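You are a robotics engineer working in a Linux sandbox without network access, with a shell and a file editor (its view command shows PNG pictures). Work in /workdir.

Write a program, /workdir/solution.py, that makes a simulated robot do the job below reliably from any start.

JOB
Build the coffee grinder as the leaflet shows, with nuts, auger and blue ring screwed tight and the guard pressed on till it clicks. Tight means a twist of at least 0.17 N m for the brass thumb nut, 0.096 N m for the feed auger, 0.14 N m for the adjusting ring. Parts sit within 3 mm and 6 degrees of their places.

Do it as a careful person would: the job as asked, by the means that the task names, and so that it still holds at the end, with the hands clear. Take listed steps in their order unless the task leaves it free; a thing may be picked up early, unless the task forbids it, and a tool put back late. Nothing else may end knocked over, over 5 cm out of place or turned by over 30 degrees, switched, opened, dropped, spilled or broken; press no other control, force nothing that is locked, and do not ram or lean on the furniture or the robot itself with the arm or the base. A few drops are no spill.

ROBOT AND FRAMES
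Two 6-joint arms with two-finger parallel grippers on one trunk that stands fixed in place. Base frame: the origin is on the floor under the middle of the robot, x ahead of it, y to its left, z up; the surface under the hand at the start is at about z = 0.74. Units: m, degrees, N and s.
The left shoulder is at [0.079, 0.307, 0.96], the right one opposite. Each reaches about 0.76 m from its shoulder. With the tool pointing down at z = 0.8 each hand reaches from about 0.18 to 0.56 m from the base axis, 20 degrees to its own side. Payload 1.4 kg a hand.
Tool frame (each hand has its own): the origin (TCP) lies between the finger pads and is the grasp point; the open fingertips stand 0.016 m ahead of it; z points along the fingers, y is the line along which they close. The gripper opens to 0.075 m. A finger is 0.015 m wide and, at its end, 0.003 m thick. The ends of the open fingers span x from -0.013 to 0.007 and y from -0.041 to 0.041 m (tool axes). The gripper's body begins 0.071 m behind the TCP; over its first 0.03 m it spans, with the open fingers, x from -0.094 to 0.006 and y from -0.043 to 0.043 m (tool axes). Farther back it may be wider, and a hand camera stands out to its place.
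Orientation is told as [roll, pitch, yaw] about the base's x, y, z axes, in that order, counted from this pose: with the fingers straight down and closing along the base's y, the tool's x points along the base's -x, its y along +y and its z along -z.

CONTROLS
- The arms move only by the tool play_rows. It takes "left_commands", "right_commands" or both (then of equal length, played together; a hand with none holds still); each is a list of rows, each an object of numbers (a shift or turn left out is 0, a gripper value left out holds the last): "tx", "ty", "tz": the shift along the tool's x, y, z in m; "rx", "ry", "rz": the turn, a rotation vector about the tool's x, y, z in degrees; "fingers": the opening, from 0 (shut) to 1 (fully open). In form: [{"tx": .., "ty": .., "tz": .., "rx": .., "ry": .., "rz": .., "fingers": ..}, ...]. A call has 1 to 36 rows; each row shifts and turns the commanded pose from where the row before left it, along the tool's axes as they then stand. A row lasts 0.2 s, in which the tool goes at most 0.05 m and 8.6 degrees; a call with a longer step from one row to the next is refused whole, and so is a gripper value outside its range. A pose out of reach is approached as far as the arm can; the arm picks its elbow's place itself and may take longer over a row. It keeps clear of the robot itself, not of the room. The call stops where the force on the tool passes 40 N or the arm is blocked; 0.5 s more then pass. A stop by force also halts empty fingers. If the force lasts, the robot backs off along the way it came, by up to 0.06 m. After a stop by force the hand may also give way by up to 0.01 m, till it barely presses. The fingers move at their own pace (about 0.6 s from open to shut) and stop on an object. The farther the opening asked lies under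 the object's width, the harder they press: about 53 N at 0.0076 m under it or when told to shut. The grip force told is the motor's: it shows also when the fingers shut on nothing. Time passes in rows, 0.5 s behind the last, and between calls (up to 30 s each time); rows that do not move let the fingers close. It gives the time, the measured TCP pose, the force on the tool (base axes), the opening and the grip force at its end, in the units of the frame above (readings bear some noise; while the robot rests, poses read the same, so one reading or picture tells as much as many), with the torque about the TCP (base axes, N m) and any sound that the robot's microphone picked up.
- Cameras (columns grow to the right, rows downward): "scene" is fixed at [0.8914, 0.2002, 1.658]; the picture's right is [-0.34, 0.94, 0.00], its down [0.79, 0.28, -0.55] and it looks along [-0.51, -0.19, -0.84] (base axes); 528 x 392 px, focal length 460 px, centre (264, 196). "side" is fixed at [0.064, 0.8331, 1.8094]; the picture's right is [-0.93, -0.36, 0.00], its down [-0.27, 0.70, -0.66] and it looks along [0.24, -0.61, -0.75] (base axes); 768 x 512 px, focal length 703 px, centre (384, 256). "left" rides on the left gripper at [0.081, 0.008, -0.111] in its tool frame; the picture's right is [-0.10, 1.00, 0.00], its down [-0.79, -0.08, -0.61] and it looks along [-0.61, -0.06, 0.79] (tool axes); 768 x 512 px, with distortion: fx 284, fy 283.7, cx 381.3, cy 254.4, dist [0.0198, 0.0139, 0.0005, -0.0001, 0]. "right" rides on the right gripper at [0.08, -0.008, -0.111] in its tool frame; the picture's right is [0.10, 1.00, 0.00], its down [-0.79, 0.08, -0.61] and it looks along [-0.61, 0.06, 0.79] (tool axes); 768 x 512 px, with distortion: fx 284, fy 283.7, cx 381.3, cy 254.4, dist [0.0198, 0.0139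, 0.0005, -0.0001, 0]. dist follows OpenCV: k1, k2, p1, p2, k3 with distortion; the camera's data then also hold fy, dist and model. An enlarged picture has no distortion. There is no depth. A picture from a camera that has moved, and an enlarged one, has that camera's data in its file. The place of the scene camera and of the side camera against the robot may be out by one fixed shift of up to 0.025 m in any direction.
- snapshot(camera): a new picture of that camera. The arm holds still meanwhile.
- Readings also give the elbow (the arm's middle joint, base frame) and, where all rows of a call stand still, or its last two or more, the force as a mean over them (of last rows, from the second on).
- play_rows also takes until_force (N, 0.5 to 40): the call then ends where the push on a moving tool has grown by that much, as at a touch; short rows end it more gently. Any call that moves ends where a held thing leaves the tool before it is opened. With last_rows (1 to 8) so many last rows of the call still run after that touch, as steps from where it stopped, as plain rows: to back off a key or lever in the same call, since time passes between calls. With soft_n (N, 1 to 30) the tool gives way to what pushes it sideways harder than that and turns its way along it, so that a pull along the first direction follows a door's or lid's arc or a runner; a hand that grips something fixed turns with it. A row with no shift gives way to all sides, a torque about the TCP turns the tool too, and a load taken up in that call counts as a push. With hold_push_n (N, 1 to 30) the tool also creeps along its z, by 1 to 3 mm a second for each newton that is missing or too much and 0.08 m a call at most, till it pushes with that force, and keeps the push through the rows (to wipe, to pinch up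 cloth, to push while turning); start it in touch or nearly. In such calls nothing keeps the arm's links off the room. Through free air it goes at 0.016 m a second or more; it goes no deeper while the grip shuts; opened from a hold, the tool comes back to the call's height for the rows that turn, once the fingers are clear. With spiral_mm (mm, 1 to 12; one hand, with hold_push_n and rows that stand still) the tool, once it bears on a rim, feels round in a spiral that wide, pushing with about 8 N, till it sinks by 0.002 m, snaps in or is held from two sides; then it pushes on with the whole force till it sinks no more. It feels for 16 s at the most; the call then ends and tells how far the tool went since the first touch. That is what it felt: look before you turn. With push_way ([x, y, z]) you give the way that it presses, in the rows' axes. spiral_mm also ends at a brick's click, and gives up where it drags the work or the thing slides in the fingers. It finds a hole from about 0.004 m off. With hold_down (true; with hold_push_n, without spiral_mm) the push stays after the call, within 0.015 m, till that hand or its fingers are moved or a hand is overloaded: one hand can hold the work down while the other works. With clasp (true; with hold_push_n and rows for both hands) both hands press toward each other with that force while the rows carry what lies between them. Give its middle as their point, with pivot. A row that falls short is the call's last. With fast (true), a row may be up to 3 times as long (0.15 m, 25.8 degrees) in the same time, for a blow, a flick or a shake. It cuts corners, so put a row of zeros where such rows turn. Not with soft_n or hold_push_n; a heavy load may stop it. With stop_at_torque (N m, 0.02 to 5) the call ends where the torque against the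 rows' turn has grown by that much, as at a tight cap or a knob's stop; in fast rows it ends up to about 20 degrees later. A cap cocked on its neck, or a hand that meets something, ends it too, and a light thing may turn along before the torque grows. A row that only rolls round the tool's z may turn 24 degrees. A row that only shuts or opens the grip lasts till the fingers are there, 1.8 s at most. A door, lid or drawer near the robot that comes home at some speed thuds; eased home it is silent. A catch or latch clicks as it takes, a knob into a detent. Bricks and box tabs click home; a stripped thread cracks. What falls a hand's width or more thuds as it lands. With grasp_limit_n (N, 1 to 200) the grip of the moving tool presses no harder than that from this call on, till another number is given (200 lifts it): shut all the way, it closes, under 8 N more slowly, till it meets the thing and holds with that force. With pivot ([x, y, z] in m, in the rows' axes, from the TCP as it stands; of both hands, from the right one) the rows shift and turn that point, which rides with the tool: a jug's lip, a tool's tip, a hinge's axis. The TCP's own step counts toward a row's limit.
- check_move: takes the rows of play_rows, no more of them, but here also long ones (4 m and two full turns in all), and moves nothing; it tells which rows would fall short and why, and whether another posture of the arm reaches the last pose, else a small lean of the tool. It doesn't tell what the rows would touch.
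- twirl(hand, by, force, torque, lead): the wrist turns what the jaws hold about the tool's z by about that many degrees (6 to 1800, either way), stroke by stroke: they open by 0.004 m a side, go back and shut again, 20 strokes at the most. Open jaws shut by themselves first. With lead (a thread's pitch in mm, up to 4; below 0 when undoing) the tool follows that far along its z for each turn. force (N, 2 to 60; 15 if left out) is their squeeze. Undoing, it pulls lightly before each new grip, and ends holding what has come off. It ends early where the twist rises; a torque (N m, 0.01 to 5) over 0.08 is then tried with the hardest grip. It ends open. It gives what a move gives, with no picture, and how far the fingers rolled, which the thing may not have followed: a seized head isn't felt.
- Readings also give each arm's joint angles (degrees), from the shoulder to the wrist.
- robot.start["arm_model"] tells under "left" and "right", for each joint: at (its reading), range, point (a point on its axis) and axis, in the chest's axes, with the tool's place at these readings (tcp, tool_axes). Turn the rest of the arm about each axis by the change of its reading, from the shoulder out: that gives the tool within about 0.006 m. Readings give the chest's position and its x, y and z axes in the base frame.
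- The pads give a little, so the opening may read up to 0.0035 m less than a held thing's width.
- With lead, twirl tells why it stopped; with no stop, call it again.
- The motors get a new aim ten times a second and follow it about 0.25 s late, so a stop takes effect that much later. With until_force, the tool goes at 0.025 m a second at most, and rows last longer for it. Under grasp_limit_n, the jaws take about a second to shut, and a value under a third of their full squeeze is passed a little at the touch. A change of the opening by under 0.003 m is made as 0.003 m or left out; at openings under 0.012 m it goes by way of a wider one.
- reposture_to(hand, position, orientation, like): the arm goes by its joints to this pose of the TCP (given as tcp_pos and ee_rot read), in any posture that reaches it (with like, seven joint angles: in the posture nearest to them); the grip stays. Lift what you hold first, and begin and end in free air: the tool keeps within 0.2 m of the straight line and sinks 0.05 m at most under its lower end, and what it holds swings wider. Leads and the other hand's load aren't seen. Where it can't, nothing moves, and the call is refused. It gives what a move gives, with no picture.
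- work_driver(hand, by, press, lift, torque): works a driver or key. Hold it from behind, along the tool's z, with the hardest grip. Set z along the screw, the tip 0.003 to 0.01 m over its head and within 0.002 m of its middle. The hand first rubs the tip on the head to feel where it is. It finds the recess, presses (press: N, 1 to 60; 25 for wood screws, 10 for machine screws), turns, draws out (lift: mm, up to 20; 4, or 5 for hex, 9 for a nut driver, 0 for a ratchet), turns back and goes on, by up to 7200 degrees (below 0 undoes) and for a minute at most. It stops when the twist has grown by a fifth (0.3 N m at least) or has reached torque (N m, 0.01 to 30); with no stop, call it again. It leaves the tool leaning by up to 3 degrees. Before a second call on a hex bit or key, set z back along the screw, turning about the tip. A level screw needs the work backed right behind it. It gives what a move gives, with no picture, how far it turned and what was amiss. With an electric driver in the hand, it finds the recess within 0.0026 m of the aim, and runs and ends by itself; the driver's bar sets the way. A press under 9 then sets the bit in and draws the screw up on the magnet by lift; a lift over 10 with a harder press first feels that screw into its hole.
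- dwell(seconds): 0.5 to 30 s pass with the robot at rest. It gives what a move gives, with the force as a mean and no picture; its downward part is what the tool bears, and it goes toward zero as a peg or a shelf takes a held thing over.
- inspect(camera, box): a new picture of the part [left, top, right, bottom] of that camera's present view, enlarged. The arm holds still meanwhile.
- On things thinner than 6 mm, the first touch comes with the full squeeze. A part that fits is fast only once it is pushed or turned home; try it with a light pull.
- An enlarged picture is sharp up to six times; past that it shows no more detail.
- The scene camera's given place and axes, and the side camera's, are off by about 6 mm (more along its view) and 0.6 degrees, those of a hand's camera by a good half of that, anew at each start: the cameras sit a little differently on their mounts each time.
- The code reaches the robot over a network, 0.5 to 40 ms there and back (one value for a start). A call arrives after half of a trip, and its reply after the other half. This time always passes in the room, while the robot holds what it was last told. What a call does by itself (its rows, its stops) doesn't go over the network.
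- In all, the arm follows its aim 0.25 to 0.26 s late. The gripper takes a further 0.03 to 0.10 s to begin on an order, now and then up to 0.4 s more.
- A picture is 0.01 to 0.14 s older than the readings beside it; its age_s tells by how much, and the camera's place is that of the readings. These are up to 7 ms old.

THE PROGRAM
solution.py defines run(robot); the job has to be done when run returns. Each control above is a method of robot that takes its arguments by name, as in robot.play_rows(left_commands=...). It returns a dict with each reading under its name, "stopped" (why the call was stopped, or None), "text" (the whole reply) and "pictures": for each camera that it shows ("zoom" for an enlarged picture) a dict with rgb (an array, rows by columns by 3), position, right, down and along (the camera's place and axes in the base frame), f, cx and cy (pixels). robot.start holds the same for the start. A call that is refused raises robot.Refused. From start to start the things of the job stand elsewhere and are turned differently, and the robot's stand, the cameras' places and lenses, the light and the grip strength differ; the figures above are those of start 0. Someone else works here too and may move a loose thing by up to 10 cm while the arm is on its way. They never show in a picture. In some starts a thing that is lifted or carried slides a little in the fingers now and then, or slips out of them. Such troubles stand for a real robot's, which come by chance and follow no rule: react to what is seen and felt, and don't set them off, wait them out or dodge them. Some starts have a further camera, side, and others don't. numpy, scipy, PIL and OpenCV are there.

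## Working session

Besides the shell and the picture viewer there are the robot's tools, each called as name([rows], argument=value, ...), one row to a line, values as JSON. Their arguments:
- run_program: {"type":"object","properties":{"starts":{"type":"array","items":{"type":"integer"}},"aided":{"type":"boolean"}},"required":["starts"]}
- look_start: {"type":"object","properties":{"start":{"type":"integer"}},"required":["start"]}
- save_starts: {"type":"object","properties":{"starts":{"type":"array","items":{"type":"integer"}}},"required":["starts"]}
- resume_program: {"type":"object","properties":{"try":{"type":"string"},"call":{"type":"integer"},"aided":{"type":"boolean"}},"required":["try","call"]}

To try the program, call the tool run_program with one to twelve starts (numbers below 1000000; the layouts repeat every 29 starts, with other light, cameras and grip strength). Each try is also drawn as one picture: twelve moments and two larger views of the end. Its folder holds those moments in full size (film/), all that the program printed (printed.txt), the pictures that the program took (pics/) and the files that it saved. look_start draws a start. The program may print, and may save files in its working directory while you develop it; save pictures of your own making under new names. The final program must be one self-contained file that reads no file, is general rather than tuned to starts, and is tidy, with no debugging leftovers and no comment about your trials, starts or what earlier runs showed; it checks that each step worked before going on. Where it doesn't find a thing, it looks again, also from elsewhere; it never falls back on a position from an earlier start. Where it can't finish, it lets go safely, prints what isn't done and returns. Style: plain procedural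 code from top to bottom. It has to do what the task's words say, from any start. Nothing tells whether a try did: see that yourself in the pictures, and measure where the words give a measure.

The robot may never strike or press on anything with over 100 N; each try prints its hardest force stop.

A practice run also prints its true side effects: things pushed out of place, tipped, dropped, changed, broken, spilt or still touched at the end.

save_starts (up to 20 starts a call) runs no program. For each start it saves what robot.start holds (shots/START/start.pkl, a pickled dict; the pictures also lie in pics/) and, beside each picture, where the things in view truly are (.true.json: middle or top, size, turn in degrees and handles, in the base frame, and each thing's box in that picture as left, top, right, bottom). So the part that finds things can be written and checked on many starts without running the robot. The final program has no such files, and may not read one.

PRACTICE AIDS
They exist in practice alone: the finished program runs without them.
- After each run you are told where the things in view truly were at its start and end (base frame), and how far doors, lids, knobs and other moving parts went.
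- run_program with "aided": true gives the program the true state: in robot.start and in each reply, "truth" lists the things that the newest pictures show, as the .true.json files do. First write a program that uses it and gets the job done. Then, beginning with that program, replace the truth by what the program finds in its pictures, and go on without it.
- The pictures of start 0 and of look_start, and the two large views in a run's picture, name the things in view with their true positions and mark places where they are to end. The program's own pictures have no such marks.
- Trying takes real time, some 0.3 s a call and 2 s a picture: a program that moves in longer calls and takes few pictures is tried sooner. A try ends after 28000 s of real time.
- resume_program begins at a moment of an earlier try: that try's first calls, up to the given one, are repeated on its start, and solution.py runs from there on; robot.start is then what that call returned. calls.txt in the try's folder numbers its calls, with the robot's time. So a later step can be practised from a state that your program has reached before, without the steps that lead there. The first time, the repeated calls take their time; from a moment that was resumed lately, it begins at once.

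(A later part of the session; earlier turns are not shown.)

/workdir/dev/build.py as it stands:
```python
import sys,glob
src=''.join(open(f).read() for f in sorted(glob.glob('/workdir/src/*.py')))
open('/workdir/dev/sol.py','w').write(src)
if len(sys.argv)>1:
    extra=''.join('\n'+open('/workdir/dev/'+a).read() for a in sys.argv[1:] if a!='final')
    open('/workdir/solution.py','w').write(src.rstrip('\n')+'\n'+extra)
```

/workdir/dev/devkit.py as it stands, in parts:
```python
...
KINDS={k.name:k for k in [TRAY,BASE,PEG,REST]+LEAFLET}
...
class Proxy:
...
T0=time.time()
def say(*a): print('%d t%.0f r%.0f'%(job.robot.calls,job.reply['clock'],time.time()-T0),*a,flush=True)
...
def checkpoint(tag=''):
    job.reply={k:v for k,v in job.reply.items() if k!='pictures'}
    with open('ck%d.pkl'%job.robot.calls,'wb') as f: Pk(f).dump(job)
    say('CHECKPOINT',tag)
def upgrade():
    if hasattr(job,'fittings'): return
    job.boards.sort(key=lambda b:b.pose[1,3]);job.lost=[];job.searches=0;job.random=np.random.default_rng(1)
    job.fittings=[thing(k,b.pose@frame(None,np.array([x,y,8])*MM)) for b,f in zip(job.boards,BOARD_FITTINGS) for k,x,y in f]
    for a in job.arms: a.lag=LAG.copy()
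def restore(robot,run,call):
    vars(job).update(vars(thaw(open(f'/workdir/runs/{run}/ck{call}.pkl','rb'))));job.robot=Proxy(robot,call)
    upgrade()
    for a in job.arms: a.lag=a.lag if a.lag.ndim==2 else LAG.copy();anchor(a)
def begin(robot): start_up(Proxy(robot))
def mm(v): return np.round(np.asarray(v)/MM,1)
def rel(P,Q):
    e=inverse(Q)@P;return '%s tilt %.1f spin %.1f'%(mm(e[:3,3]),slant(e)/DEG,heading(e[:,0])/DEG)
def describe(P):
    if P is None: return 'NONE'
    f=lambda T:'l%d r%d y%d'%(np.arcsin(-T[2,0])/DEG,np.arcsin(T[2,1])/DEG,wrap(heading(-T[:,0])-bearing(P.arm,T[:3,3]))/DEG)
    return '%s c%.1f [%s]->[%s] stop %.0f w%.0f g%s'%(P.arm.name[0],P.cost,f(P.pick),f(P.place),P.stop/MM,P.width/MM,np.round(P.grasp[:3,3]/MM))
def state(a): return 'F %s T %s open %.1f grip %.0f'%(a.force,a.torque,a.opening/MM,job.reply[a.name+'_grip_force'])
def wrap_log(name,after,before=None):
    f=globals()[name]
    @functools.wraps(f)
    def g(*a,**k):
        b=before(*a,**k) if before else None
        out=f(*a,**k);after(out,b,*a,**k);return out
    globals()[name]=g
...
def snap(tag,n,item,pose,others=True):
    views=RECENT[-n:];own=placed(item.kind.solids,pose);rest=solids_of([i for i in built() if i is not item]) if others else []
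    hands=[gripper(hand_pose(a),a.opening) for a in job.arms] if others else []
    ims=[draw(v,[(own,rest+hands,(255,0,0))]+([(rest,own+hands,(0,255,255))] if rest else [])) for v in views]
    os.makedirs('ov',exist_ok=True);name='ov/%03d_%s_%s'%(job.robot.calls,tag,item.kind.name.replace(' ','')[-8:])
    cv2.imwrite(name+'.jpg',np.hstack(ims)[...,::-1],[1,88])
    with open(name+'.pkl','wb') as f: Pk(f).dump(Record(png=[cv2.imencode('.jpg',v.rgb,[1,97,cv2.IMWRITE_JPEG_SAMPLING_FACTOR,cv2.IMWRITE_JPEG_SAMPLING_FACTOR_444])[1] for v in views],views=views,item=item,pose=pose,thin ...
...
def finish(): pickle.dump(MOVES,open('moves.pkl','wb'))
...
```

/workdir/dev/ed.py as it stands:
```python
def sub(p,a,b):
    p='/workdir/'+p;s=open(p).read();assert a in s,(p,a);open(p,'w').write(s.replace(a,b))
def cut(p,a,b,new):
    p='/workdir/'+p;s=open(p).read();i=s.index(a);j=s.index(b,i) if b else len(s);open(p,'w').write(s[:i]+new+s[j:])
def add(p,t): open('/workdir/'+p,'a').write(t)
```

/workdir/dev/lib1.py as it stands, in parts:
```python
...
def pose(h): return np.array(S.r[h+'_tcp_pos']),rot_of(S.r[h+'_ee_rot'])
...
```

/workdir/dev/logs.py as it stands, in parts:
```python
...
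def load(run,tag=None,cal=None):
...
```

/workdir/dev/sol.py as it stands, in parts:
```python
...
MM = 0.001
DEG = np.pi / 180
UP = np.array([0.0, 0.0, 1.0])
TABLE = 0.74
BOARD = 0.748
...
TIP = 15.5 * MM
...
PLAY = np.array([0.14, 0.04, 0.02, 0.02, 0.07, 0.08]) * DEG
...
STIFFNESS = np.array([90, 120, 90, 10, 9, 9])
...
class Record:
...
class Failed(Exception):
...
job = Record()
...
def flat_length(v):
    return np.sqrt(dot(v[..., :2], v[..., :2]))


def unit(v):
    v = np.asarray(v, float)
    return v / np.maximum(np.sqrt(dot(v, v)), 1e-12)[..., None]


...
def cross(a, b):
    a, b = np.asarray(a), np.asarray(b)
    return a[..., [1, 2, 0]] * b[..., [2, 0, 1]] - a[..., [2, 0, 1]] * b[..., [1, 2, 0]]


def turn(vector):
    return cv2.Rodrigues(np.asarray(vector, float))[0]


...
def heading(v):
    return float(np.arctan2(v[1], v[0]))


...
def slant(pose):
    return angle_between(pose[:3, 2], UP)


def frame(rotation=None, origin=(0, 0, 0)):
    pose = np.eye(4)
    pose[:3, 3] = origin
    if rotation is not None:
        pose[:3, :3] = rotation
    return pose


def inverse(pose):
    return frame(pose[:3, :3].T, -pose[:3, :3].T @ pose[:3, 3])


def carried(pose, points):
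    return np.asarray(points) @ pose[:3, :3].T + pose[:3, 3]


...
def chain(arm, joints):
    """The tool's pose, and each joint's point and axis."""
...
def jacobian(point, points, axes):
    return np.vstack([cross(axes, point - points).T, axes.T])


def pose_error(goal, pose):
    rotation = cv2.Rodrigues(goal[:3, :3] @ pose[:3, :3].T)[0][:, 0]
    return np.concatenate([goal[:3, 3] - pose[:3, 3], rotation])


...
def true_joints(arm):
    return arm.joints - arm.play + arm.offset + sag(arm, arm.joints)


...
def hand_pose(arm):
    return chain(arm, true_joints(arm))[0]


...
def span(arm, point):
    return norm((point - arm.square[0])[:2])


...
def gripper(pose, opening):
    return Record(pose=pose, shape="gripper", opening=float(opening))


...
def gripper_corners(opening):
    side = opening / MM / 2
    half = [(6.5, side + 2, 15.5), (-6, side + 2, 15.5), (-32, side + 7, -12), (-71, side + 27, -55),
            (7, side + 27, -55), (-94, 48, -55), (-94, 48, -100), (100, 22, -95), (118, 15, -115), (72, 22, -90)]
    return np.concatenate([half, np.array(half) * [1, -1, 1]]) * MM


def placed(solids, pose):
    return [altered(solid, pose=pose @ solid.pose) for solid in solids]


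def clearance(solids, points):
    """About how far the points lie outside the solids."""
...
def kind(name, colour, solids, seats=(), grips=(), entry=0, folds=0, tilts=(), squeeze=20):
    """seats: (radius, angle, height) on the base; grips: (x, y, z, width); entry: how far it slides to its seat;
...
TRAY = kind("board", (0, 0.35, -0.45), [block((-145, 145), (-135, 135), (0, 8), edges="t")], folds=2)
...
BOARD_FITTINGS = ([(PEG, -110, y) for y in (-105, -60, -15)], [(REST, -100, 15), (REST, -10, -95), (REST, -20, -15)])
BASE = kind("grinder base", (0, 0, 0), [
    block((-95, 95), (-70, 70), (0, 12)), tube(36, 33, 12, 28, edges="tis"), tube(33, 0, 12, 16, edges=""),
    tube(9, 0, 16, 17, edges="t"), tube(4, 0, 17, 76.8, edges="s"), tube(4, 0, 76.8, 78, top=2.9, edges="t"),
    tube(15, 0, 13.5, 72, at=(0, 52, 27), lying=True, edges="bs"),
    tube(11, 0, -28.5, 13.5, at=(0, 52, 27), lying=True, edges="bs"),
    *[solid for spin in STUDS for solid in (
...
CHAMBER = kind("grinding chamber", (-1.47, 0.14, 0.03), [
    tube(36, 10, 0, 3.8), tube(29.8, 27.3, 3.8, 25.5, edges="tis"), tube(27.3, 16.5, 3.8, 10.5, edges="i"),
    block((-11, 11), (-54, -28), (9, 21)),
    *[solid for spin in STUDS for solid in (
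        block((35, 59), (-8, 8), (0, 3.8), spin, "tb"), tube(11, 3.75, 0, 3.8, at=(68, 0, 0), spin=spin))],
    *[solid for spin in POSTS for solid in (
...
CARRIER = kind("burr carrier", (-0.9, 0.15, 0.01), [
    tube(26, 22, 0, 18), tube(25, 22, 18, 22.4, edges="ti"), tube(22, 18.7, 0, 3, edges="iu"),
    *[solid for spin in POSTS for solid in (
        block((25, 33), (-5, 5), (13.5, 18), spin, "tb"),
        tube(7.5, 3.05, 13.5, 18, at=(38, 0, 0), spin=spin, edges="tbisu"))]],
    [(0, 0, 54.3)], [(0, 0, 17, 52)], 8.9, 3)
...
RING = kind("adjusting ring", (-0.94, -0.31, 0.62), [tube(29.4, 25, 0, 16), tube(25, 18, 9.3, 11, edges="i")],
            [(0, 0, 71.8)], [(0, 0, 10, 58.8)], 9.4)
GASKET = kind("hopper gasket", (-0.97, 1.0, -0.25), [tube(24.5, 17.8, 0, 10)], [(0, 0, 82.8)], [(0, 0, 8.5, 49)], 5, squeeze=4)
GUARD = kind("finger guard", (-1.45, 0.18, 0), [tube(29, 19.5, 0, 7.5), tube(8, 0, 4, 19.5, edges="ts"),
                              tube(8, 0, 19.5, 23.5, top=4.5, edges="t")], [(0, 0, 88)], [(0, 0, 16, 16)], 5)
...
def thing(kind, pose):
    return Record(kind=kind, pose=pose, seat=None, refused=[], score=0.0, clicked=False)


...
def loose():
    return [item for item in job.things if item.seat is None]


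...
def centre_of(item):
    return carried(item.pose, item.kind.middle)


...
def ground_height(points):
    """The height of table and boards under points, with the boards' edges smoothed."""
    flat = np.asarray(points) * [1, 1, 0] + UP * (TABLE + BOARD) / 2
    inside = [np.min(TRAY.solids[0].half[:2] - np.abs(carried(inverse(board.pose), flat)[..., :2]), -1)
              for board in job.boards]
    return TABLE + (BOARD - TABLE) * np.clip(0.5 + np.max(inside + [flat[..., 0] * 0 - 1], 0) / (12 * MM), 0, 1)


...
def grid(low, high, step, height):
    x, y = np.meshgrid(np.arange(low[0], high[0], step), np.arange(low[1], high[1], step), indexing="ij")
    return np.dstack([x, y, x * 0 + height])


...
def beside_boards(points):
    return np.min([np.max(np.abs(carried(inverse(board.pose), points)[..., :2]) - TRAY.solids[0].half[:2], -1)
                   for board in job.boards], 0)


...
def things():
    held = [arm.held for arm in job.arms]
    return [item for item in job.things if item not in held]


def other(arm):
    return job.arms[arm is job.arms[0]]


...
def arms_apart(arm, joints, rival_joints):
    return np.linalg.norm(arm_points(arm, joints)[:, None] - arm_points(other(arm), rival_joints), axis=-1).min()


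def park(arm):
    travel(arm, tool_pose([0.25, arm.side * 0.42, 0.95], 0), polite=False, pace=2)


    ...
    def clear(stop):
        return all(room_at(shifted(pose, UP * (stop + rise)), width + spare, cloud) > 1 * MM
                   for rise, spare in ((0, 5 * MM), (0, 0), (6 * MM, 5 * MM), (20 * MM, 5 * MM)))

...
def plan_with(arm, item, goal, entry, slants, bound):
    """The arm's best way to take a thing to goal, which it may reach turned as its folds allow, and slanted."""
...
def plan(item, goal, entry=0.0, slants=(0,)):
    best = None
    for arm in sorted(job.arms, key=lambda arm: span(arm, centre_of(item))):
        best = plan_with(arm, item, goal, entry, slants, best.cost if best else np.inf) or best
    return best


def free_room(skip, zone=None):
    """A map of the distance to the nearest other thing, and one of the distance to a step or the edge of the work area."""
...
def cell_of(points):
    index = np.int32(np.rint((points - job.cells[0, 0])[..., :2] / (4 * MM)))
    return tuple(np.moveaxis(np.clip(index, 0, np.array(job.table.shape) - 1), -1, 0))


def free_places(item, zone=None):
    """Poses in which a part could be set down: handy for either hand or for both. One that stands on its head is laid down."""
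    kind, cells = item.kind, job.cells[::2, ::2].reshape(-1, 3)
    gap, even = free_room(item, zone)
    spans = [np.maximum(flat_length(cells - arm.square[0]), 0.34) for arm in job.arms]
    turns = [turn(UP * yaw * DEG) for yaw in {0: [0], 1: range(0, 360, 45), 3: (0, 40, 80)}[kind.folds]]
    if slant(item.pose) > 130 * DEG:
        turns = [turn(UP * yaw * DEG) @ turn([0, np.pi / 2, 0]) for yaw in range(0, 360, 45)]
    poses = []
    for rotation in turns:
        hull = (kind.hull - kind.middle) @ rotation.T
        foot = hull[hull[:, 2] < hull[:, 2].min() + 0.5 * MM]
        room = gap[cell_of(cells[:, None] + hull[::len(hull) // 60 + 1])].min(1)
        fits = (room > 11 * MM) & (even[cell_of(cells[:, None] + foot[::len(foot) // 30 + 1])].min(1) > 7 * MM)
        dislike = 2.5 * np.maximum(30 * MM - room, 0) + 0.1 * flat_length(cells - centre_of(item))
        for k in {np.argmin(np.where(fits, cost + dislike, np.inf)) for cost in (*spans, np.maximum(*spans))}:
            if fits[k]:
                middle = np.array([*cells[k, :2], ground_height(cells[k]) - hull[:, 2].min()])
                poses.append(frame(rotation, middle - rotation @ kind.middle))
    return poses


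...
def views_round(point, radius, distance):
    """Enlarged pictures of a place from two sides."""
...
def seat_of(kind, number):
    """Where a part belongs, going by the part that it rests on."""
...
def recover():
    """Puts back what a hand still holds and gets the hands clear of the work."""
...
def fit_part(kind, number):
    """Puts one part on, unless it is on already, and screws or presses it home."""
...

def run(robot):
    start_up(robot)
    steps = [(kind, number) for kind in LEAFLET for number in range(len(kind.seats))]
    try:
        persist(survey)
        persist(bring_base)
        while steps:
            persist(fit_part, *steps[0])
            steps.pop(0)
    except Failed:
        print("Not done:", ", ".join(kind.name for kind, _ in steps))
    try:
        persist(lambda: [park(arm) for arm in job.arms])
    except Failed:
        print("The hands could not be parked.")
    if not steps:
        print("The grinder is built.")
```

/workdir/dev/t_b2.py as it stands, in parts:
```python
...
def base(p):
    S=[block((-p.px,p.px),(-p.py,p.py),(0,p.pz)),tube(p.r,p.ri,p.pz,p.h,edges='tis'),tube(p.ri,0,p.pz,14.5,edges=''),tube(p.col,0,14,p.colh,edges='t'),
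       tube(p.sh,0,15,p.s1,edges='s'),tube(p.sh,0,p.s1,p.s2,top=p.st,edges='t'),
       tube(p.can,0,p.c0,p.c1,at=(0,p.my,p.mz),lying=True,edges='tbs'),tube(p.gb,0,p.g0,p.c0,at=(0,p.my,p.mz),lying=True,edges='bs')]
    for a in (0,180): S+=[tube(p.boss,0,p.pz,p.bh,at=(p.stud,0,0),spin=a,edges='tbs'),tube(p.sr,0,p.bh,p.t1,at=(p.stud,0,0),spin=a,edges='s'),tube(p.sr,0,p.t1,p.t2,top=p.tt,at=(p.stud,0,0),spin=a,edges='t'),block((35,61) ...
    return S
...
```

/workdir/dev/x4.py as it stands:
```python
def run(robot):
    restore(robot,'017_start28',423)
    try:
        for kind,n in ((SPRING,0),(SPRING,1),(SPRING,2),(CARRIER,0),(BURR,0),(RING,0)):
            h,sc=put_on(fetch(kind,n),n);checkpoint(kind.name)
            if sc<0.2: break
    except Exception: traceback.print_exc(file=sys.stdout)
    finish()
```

```bash
cd /workdir; cat > dev/mock.py <<'EOF'
"""The whole job on layouts from truth with an ideal robot and ideal vision; reports plans and near collisions."""
import sys; sys.path.insert(0,'/workdir/dev')
exec(open('/workdir/dev/sol.py').read()+open('/workdir/dev/devkit.py').read().split('RECENT=[]')[0])
import vis0
truth=lambda s: vis0.truth(s%29)
BOARDS=pickle.load(open('/workdir/dev/cache/boards.pkl','rb'))
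LOG=[];STAT=Record(rows=0,calls=0)
def true_pose(t):
    k=KINDS[t['name']];R=turn(UP*t['yaw']*DEG);p=np.array(t['centre'])-UP*t['size'][2]/2
    if k is CHAMBER: p+=R@[0,.0045,0]
    if k is CARRIER: p-=R@[0,.0095,0]
    return frame(R,p)
def survey():
    s=job.layout;rng=np.random.default_rng(s);job.boards=[thing(TRAY,b) for b in BOARDS[s%29]];job.things=[job.base]
    job.cells=grid((0.14,-0.62),(0.84,0.72),4*MM,BOARD)
    job.table=np.uint8(carried(inverse(job.boards[1].pose),job.cells)[...,0]>-0.21)
    job.fittings=[thing(k,b.pose@frame(None,np.array([x,y,8])*MM)) for b,f in zip(job.boards,BOARD_FITTINGS) for k,x,y in f]
    for t in truth(s):
        k=KINDS[t['name']];P=true_pose(t)
        if k is BASE: job.base.pose=P;continue
        if t['tilt']>2:
            tilt=t['tilt']*DEG;R=turn(UP*t['yaw']*DEG)@turn([0,tilt,0])
            if t['tilt']<85:
                c=np.array(t['centre']);g=np.array([ground_height(c+d)-ground_height(c-d) for d in np.eye(3)*0.01]);R=turn(unit(cross(g+[1e-9,0,0],UP))*tilt)
            P=frame(R,np.array(t['centre'])-R@k.middle)
        job.things.append(thing(k,P))
    for _ in range(999):
        p=carried(job.boards[0].pose,[*rng.uniform(-.11,.11,2),.008])
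        if all(flat_length(centre_of(i)-p)>i.kind.radius+0.04 for i in job.things): break
    job.things.append(thing(GUARD,frame(None,p)))
    for a in job.arms: park(a)
def anchor(arm): pass
def caller(): return '<'.join(f.name for f in traceback.extract_stack()[-3:-8:-1] if f.name not in ('follow','persist','run','<module>','main'))
def send(arm,aims,opening=None,pace=1,**o):
    STAT.rows+=len(aims);STAT.calls+=1;who=caller();worst=(1,)
    if opening is not None: arm.opening=max(opening,job.width if opening==0 else 0)
    ff=jacobian(carried(hand_pose(arm),UP*TIP),*chain(arm,true_joints(arm))[1:])[:3].T@arm.push/STIFFNESS
    for aim in aims:
        aim=aim-ff
        j=np.clip(arm.joints,aim-arm.lag[1],aim+arm.lag[0]);arm.play=np.clip(arm.play+j-arm.joints,-PLAY,PLAY);arm.joints=j
        if not any(w in who for w in ('travel','rise','take','withdraw')) : continue
        h=hand_pose(arm);solids=[gripper(h,arm.opening)]+(placed(arm.held.kind.solids,h@arm.held.grasp) if arm.held else [])
        for it in things():
            if flat_length(centre_of(it)-h[:3,3])<0.22+it.kind.radius and not (it is job.target and 'travel' not in who):
                worst=min(worst,(clearance(solids,carried(it.pose,it.kind.hull[::3])).min(),it.kind.name))
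        worst=min(worst,(arms_apart(arm,true_joints(arm),true_joints(other(arm)))-0.06,'other arm'))
        pts=carried(h,gripper_corners(arm.opening));worst=min(worst,((pts[:,2]-ground_height(pts)).min()+1*MM,'ground'))
    if worst[0]<(0 if 'travel' not in who else 3*MM): LOG.append('   NEAR %.1f %s %s'%(worst[0]/MM,worst[1],who))
    arm.aim=aims[-1].copy();job.clicked=True
    return 'stop_at_torque' in o
look_at=lambda arm,points,border=12: None
slid=lambda solids,pose,*a,**k: pose
fit=lambda solids,pose,*a,**k: Record(pose=pose,score=0.6,count=100)
recognise=lambda item,views: 0.6
def study_base():
    views_round(job.base.pose[:3,3]+UP*0.03,0.13,0.16)
    if job.base_lost: job.base.pose=frame(turn(UP*job.random.uniform(-150,-30)*DEG),job.base.pose[:3,3])
    job.base_lost=False
sight_held=lambda arm: 0.6
has_entered=lambda arm,n: True
tighten=lambda *a: True
def sight_seated(arm,item,seat,expected,highest):
    spin=heading((inverse(seat)@item.pose)[:,0])*bool(item.kind.folds);item.pose=seat@frame(turn(UP*spin));item.seat=inverse(job.base.pose)@item.pose
    return 0.0,0.6
def search(kind): LOG.append('   SEARCH');job.base_lost=False
def _take(item,way):
    job.width,job.target=way.width,item;who=caller()
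    LOG.append('%s %s t%d %s'%('stage' if 'stage' in who else 'take ',item.kind.name[-8:],slant(item.pose)/DEG,describe(way)))
wrap_log('take',lambda *a:0,_take)
wrap_log('stroke_plan',lambda o,b,item,low: LOG.append('screw %s %s run %d lean %d'%(item.kind.name[-8:],o.arm.name[0],len(o.poses)*5,180-slant(o.poses[0])/DEG)))
wrap_log('press_plan',lambda o,b,item,*a: LOG.append('press %s %s lean %d'%(item.kind.name[-8:],o[0].name[0],180-slant(o[1])/DEG)))
wrap_log('base_goal',lambda o,b: LOG.append('base %s goal %s'%(mm(job.base.pose[:2,3]),None if o[0] is None else (mm(o[0][:2]),mm(beside_boards(o[0]))))))
class R:
    class Refused(Exception): pass
def main(s):
    R.start=pickle.load(open(f'/workdir/shots/{s%29}/start.pkl','rb'));job.layout=s;job.target=None;LOG.clear();STAT.rows=STAT.calls=0;t=time.process_time()
    globals()['print']=lambda *a,**k: LOG.append(' '.join(map(str,a)))
    run(R)
    del globals()['print']
    open(f'/tmp/mock{s}.txt','w').write('\n'.join(LOG)+'\n')
    costs=[(float(l.split(' c')[-1].split()[0]),l) for l in LOG if l.startswith('take ')]
    print(s,LOG[0],'stagings',sum(l.startswith('stage') for l in LOG),'rows',STAT.rows,'cpu %.0f'%(time.process_time()-t),LOG[-1])
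    for l in LOG[:-1]:
        if l.startswith(('   ','Try','Not')): print(l)
    for c,l in costs:
        if c>8: print('    ',l)
    sys.stdout.flush()
if __name__=='__main__':
    for s in map(int,sys.argv[1:]): main(s)
EOF
cd dev; time OMP_NUM_THREADS=1 python3 mock.py 2; cat /tmp/mock2.txt
```

```text
2 base [605. -14.] goal (array([436.,   0.]), np.float64(140.6)) stagings 4 rows 2059 cpu 131 The grinder is built.
base [605. -14.] goal (array([436.,   0.]), np.float64(140.6))
stage ive gear t11 l c2.9 [l1 r8 y-21]->[l10 r0 y0] stop 0 w20 g[ 3.  0. 28.]
stage humb nut t45 r c4.4 [l-20 r-6 y68]->[l25 r0 y2] stop 0 w24 g[ 4.  0. 20.]
take  der base t0 r c6.3 [l35 r0 y2]->[l35 r0 y-8] stop 0 w8 g[32. -0. 54.]
take  ive gear t0 l c4.0 [l15 r0 y4]->[l14 r0 y0] stop 0 w20 g[ 4. -0. 26.]
stage  chamber t0 l c9.3 [l20 r0 y31]->[l20 r0 y-90] stop 0 w5 g[-18. -19.  55.]
take   chamber t0 l c2.5 [l15 r0 y64]->[l14 r0 y15] stop 0 w60 g[ 6.  0. 30.]
take  humb nut t0 r c1.2 [l5 r0 y2]->[l4 r0 y-1] stop 0 w24 g[ 1. -0. 18.]
screw humb nut l run 210 lean 10
take  humb nut t0 r c2.2 [l25 r0 y2]->[l25 r0 y0] stop 0 w24 g[ 4.  0. 18.]
screw humb nut l run 210 lean 15
take  t washer t0 l c2.9 [l14 r0 y0]->[l14 r0 y0] stop 7 w30 g[ 1. -0. 13.]
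take  le wheel t0 l c2.9 [l14 r0 y0]->[l14 r0 y0] stop 19 w50 g[ 1. -0. 12.]
take  one burr t18 l c5.2 [l14 r12 y-37]->[l29 r0 y0] stop 0 w34 g[ 2. -0. 17.]
take  ed auger t0 l c1.4 [l14 r0 y-2]->[l14 r0 y0] stop 0 w18 g[ 3.  0. 21.]
screw ed auger l run 210 lean 5
take  t spring t0 r c1.7 [l20 r0 y0]->[l20 r0 y2] stop 0 w10 g[ 4.  0. 20.]
stage t spring t0 r c7.6 [l35 r0 y-1]->[l35 r0 y-1] stop 0 w10 g[ 7.  0. 20.]
take  t spring t0 l c1.2 [l10 r0 y0]->[l10 r0 y2] stop 0 w10 g[ 2.  0. 20.]
take  t spring t0 r c1.1 [l9 r0 y2]->[l10 r0 y-1] stop 0 w10 g[ 2.  0. 20.]
take   carrier t0 r c3.0 [l25 r0 y-17]->[l25 r0 y-1] stop 0 w52 g[ 7.  0. 26.]
take  ing burr t0 l c2.3 [l20 r0 y0]->[l19 r0 y0] stop 12 w43 g[ 6. -0. 25.]
take  ing ring t0 r c1.7 [l14 r0 y-2]->[l14 r0 y-1] stop 0 w59 g[ 3. -0. 20.]
screw ing ring l run 65 lean 0
take  r gasket t0 r c2.6 [l14 r0 y4]->[l14 r0 y3] stop 2 w49 g[ 2. -0. 21.]
take  er guard t0 r c2.3 [l25 r0 y0]->[l25 r0 y-1] stop 0 w16 g[ 7.  0. 23.]
The grinder is built.
real	2m27.959s
user	1m58.670s
sys	0m16.540s
```

```bash
cd /workdir; python3 - <<'EOF'
import sys; sys.path.insert(0,'/workdir/dev')
from ed import *
PL='src/50_plan.py'
sub(PL,'''    gap, even = free_room(item, zone)
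''','''    gap, even = free_room(item, zone)
    cells = cells[(gap[cell_of(cells)] > 14 * MM) & (even[cell_of(cells)] > 10 * MM)]
''')
sub(PL,'''        best = plan_with(arm, item, goal, entry, slants, best.cost if best else np.inf) or best
''','''        if max(span(arm, centre_of(item)), span(arm, goal[:3, 3])) < 0.7 + item.kind.radius / 2:
            best = plan_with(arm, item, goal, entry, slants, best.cost if best else np.inf) or best
''')
sub('dev/devkit.py',"def upgrade():\n","""def upgrade():
    for o,d in [(job,dict(clicked=False,base_lost=False))]+[(a,dict(push=np.zeros(3),width=0.0)) for a in job.arms]+[(i,dict(clicked=False)) for i in job.things]:
        for k,v in d.items(): vars(o).setdefault(k,v)
""")
add('dev/devkit.py','''
def _entered(out,b,arm,n): say('  entered',out,mm((hand_pose(arm)@arm.held.grasp-seat_of(arm.held.kind,n))[:3,3]),'entry',mm(arm.held.kind.entry))
wrap_log('has_entered',_entered)
def _glide(out,b,arm,goal,*a,**k):
    if 'push' in k: e=pose_error(hand_pose(arm),goal);say('  push',k['push'],state(arm),'off',mm(e[:3]),e[3:]/DEG,'z',mm(hand_pose(arm)[2,3]-TABLE))
wrap_log('glide',_glide)
wrap_log('stroke_plan',lambda o,b,item,low: say('screw %s %s run %d lean %d'%(item.kind.name,o.arm.name[0],len(o.poses)*5,180-slant(o.poses[0])/DEG)))
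wrap_log('press_plan',lambda o,b,item,*a: say('press %s %s lean %d'%(item.kind.name,o[0].name[0],180-slant(o[1])/DEG)))
wrap_log('base_goal',lambda o,b: say('base %s goal %s'%(mm(job.base.pose[:2,3]),None if o[0] is None else (mm(o[0][:2]),mm(beside_boards(o[0]))))))
def _sb(out,b): say('study base',mm(job.base.pose[:3,3]),'%.0f'%(heading(job.base.pose[:,0])/DEG),rel(job.base.pose,b));snap('base',2,job.base,job.base.pose,False)
wrap_log('study_base',_sb,lambda:job.base.pose.copy())
wrap_log('search',lambda o,b,k:say('SEARCH',k.name,*['%s %s t%d r%.2f;'%(i.kind.name,np.int32(centre_of(i)/MM),slant(i.pose)/DEG,getattr(i,'rating',0)) for i in loose()]))
wrap_log('fit_part',lambda o,b,kind,n:checkpoint(kind.name+' cpu %.0f'%time.process_time()))
wrap_log('survey',lambda o,b:checkpoint('survey cpu %.0f'%time.process_time()))
wrap_log('bring_base',lambda o,b:checkpoint('base'))
class Timeout(BaseException): pass
LIMIT=9e9
def traced(name):
    f=globals()[name]
    def g(*a):
        if time.time()-T0>LIMIT: raise Timeout()
        try: return f(*a)
        except Failed as e: say('FAILED',e,'@','<'.join(x.name for x in traceback.extract_tb(e.__traceback__)[::-1] if x.name!='g'));raise
        except Exception: traceback.print_exc(file=sys.stdout);raise
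    globals()[name]=g
for n in ('fit_part','bring_base','survey','recover'): traced(n)
_start_up=start_up
def start_up(robot): _start_up(robot if isinstance(robot,Proxy) else Proxy(robot))
''')
sub('dev/devkit.py',"def begin(robot): start_up(Proxy(robot))\n","")
open('dev/x4.py','w').write('''def run(robot):
    global LIMIT
    LIMIT=2400
    restore(robot,'023_start28',693)
    try:
        for kind,n in ((RING,0),(GASKET,0),(GUARD,0)):
            try: fit_part(kind,n)
            except Failed:
                recover();checkpoint('failed')
                if kind is RING: break
    except BaseException: traceback.print_exc(file=sys.stdout)
    finish()
''')
EOF
python3 dev/build.py devkit.py x4.py; python3 -c "
import ast;ast.parse(open('solution.py').read())"; cp dev/sol.py /tmp/sol_m.py; cd dev; export OMP_NUM_THREADS=1; (nohup python3 mock.py 0 1 3 4 5 6 7 8 9 10 11 12 13 14 > /tmp/m1.txt 2>&1 &); (nohup nice python3 mock.py 15 16 17 18 19 20 21 22 23 24 25 26 27 28 > /tmp/m2.txt 2>&1 &) ; sleep 5
```

```text
(no output)
```

resume_program(try="023_start28", call=693, aided=true)

```text
start 28: the program ran to its end; ended at 1555 s after 250 calls; force stops 0; side effects: none; picture: runs/024_start28/film.png
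truly, at the start (base frame, m): grinder base middle [0.494, 0.11, 0.779], turned -99.0 degrees; drive gear middle [0.351, 0.269, 0.757], turned -30.0 degrees; grinding chamber middle [0.521, 0.34, 0.772], turned -90.0 degrees; felt washer middle [0.431, 0.28, 0.757], turned -90.0 degrees; paddle wheel middle [0.421, 0.36, 0.759], turned -90.0 degrees; cone burr middle [0.341, 0.39, 0.764], turned -90.0 degrees; short spring middle [0.475, -0.322, 0.747], turned -139.0 degrees; short spring middle [0.355, -0.135, 0.755], turned 15.0 degrees; short spring middle [0.371, -0.308, 0.755], turned 73.0 degrees; burr carrier middle [0.521, -0.062, 0.759], turned -168.0 degrees; ring burr middle [0.493, 0.474, 0.76], turned 13.0 degrees; hopper gasket middle [0.416, -0.19, 0.753], turned -90.0 degrees; brass thumb nut middle [0.298, -0.033, 0.751], turned 61.0 degrees; brass thumb nut middle [0.563, -0.303, 0.755], turned -81.0 degrees; feed auger middle [0.304, 0.533, 0.749], turned -171.0 degrees; adjusting ring middle [0.416, -0.049, 0.756], turned 26.0 degrees
truly, at the end (base frame, m): grinder base middle [0.494, 0.11, 0.779], turned -99.0 degrees; grinding chamber middle [0.489, 0.112, 0.792], turned -99.0 degrees; paddle wheel middle [0.494, 0.11, 0.785], turned -114.0 degrees; cone burr middle [0.494, 0.11, 0.798], turned -136.0 degrees; short spring middle [0.48, 0.146, 0.801], turned -67.0 degrees; short spring middle [0.531, 0.104, 0.801], turned 36.0 degrees; short spring middle [0.476, 0.085, 0.801], turned 102.0 degrees; burr carrier middle [0.503, 0.109, 0.806], turned -99.0 degrees; ring burr middle [0.494, 0.111, 0.81], turned -33.0 degrees; hopper gasket middle [0.494, 0.11, 0.83], turned -27.0 degrees; brass thumb nut middle [0.298, -0.033, 0.751],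 turned 62.0 degrees; brass thumb nut middle [0.483, 0.043, 0.779], turned -55.0 degrees; feed auger middle [0.494, 0.11, 0.818], turned 45.0 degrees; adjusting ring middle [0.494, 0.111, 0.822], turned 53.0 degrees; finger guard middle [0.494, 0.11, 0.842], turned -31.0 degrees; grinder leaflet middle [0.77, 0.093, 0.873], turned -96.0 degrees
 0.5 -8.8] F [-2.8  0.6  2.4] T [-0.05 -0.09  0.02] open 14.9 grip 18
919 t1529 r2442   entered True [-0.3 -0.6  0.9] entry 5.0
922 t1532 r2468   let go at z 91.5 F [ 1.2 -0.7  0.8] T [ 0.03  0.04 -0.03] open 14.9 grip 17
926 t1534 r2474  seated finger guard h 1.8 sc 0.40 [0.45 0.5 ] [-0.7  1.2  3. ] tilt 1.1 spin -120.5 | TRUE [0. 0.] z 91-115 tilt 0 yaw 67
926 t1534 r2475 press finger guard l lean 15
929 t1538 r2482  seated finger guard h 1.7 sc 0.43 [0.45 0.48] [-0.8  1.   3. ] tilt 1.4 spin -120.4 | TRUE [0. 0.] z 91-115 tilt 0 yaw 67
931 t1543 r2490   settle 0 moves from [-0.5  0.3  0.6] to 0.5 [-0.5  0.3  0.6] [ 0.04 -0.36 -0.43]
933 t1546 r2507   push [-0.  -0.  -5.5] F [0.6 0.5 3.6] T [0.01 0.01 0.02] open 46.0 grip 0 off [-1.6  0.7 -0.1] [ 0.04  0.33 -0.08] z 116.5
934 t1547 r2515   push [ -0.  -0. -11.] F [ 0.7 -0.3  8.8] T [0.01 0.04 0.02] open 46.0 grip 0 off [-1.8  0.8  0. ] [ 0.06  0.35 -0.1 ] z 115.5
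935 t1548 r2523   push [ -0.   -0.  -16.5] F [-0.2  0.3 12. ] T [ 0.01 -0.01 -0.02] open 46.0 grip 0 off [-2.3  1.  -0.2] [ 0.    0.23 -0.1 ] z 114.3
936 t1549 r2532   push [ -0.  -0. -22.] F [-0.7  0.7 16.2] T [ 0.01  0.01 -0.01] open 46.0 grip 0 off [-2.7  1.2 -0.1] [ 0.2   0.69 -0.1 ] z 113.2
937 t1550 r2540   push [ -0.   -0.  -27.5] F [ 0.5 -1.  18.5] T [0.03 0.01 0.03] open 46.0 grip 0 off [-3.   1.3  0.2] [ 0.09  0.43 -0.1 ] z 112.3
938 t1552 r2547   push [ -0.  -0. -33.] F [-0.4  1.3 23.1] T [ 0.    0.03 -0.03] open 46.0 grip 0 off [-4.   1.8 -1.5] [ 0.26  0.8  -0.11] z 109.9
943 t1555 r2567  seated finger guard h 0.7 sc 0.41 [0.46 0.51] [-0.6  1.   2. ] tilt 1.1 spin -120.4 | TRUE [0. 0.] z 90-114 tilt 0 yaw 68
943 t1555 r2568 FAILED the finger guard isn't home @ fit_part
Traceback (most recent call last):
  File "solution.py", line 2301, in run
    try: fit_part(kind,n)
         ~~~~~~~~^^^^^^^^
  File "solution.py", line 2287, in g
    try: return f(*a)
                ~^^^^
  File "solution.py", line 2211, in g
    out=f(*a,**k);after(out,b,*a,**k);return out
  File "solution.py", line 2113, in fit_part
    raise Failed("the %s isn't home" % kind.name)
<run_path>.Failed: the finger guard isn't home

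During handling of the above exception, another exception occurred:

Traceback (most recent call last):
  File "solution.py", line 2303, in run
    recover();checkpoint('failed')
    ~~~~~~~^^
  File "solution.py", line 2286, in g
    if time.time()-T0>LIMIT: raise Timeout()
                             ^^^^^^^^^^^^^^^
<run_path>.Timeout
```

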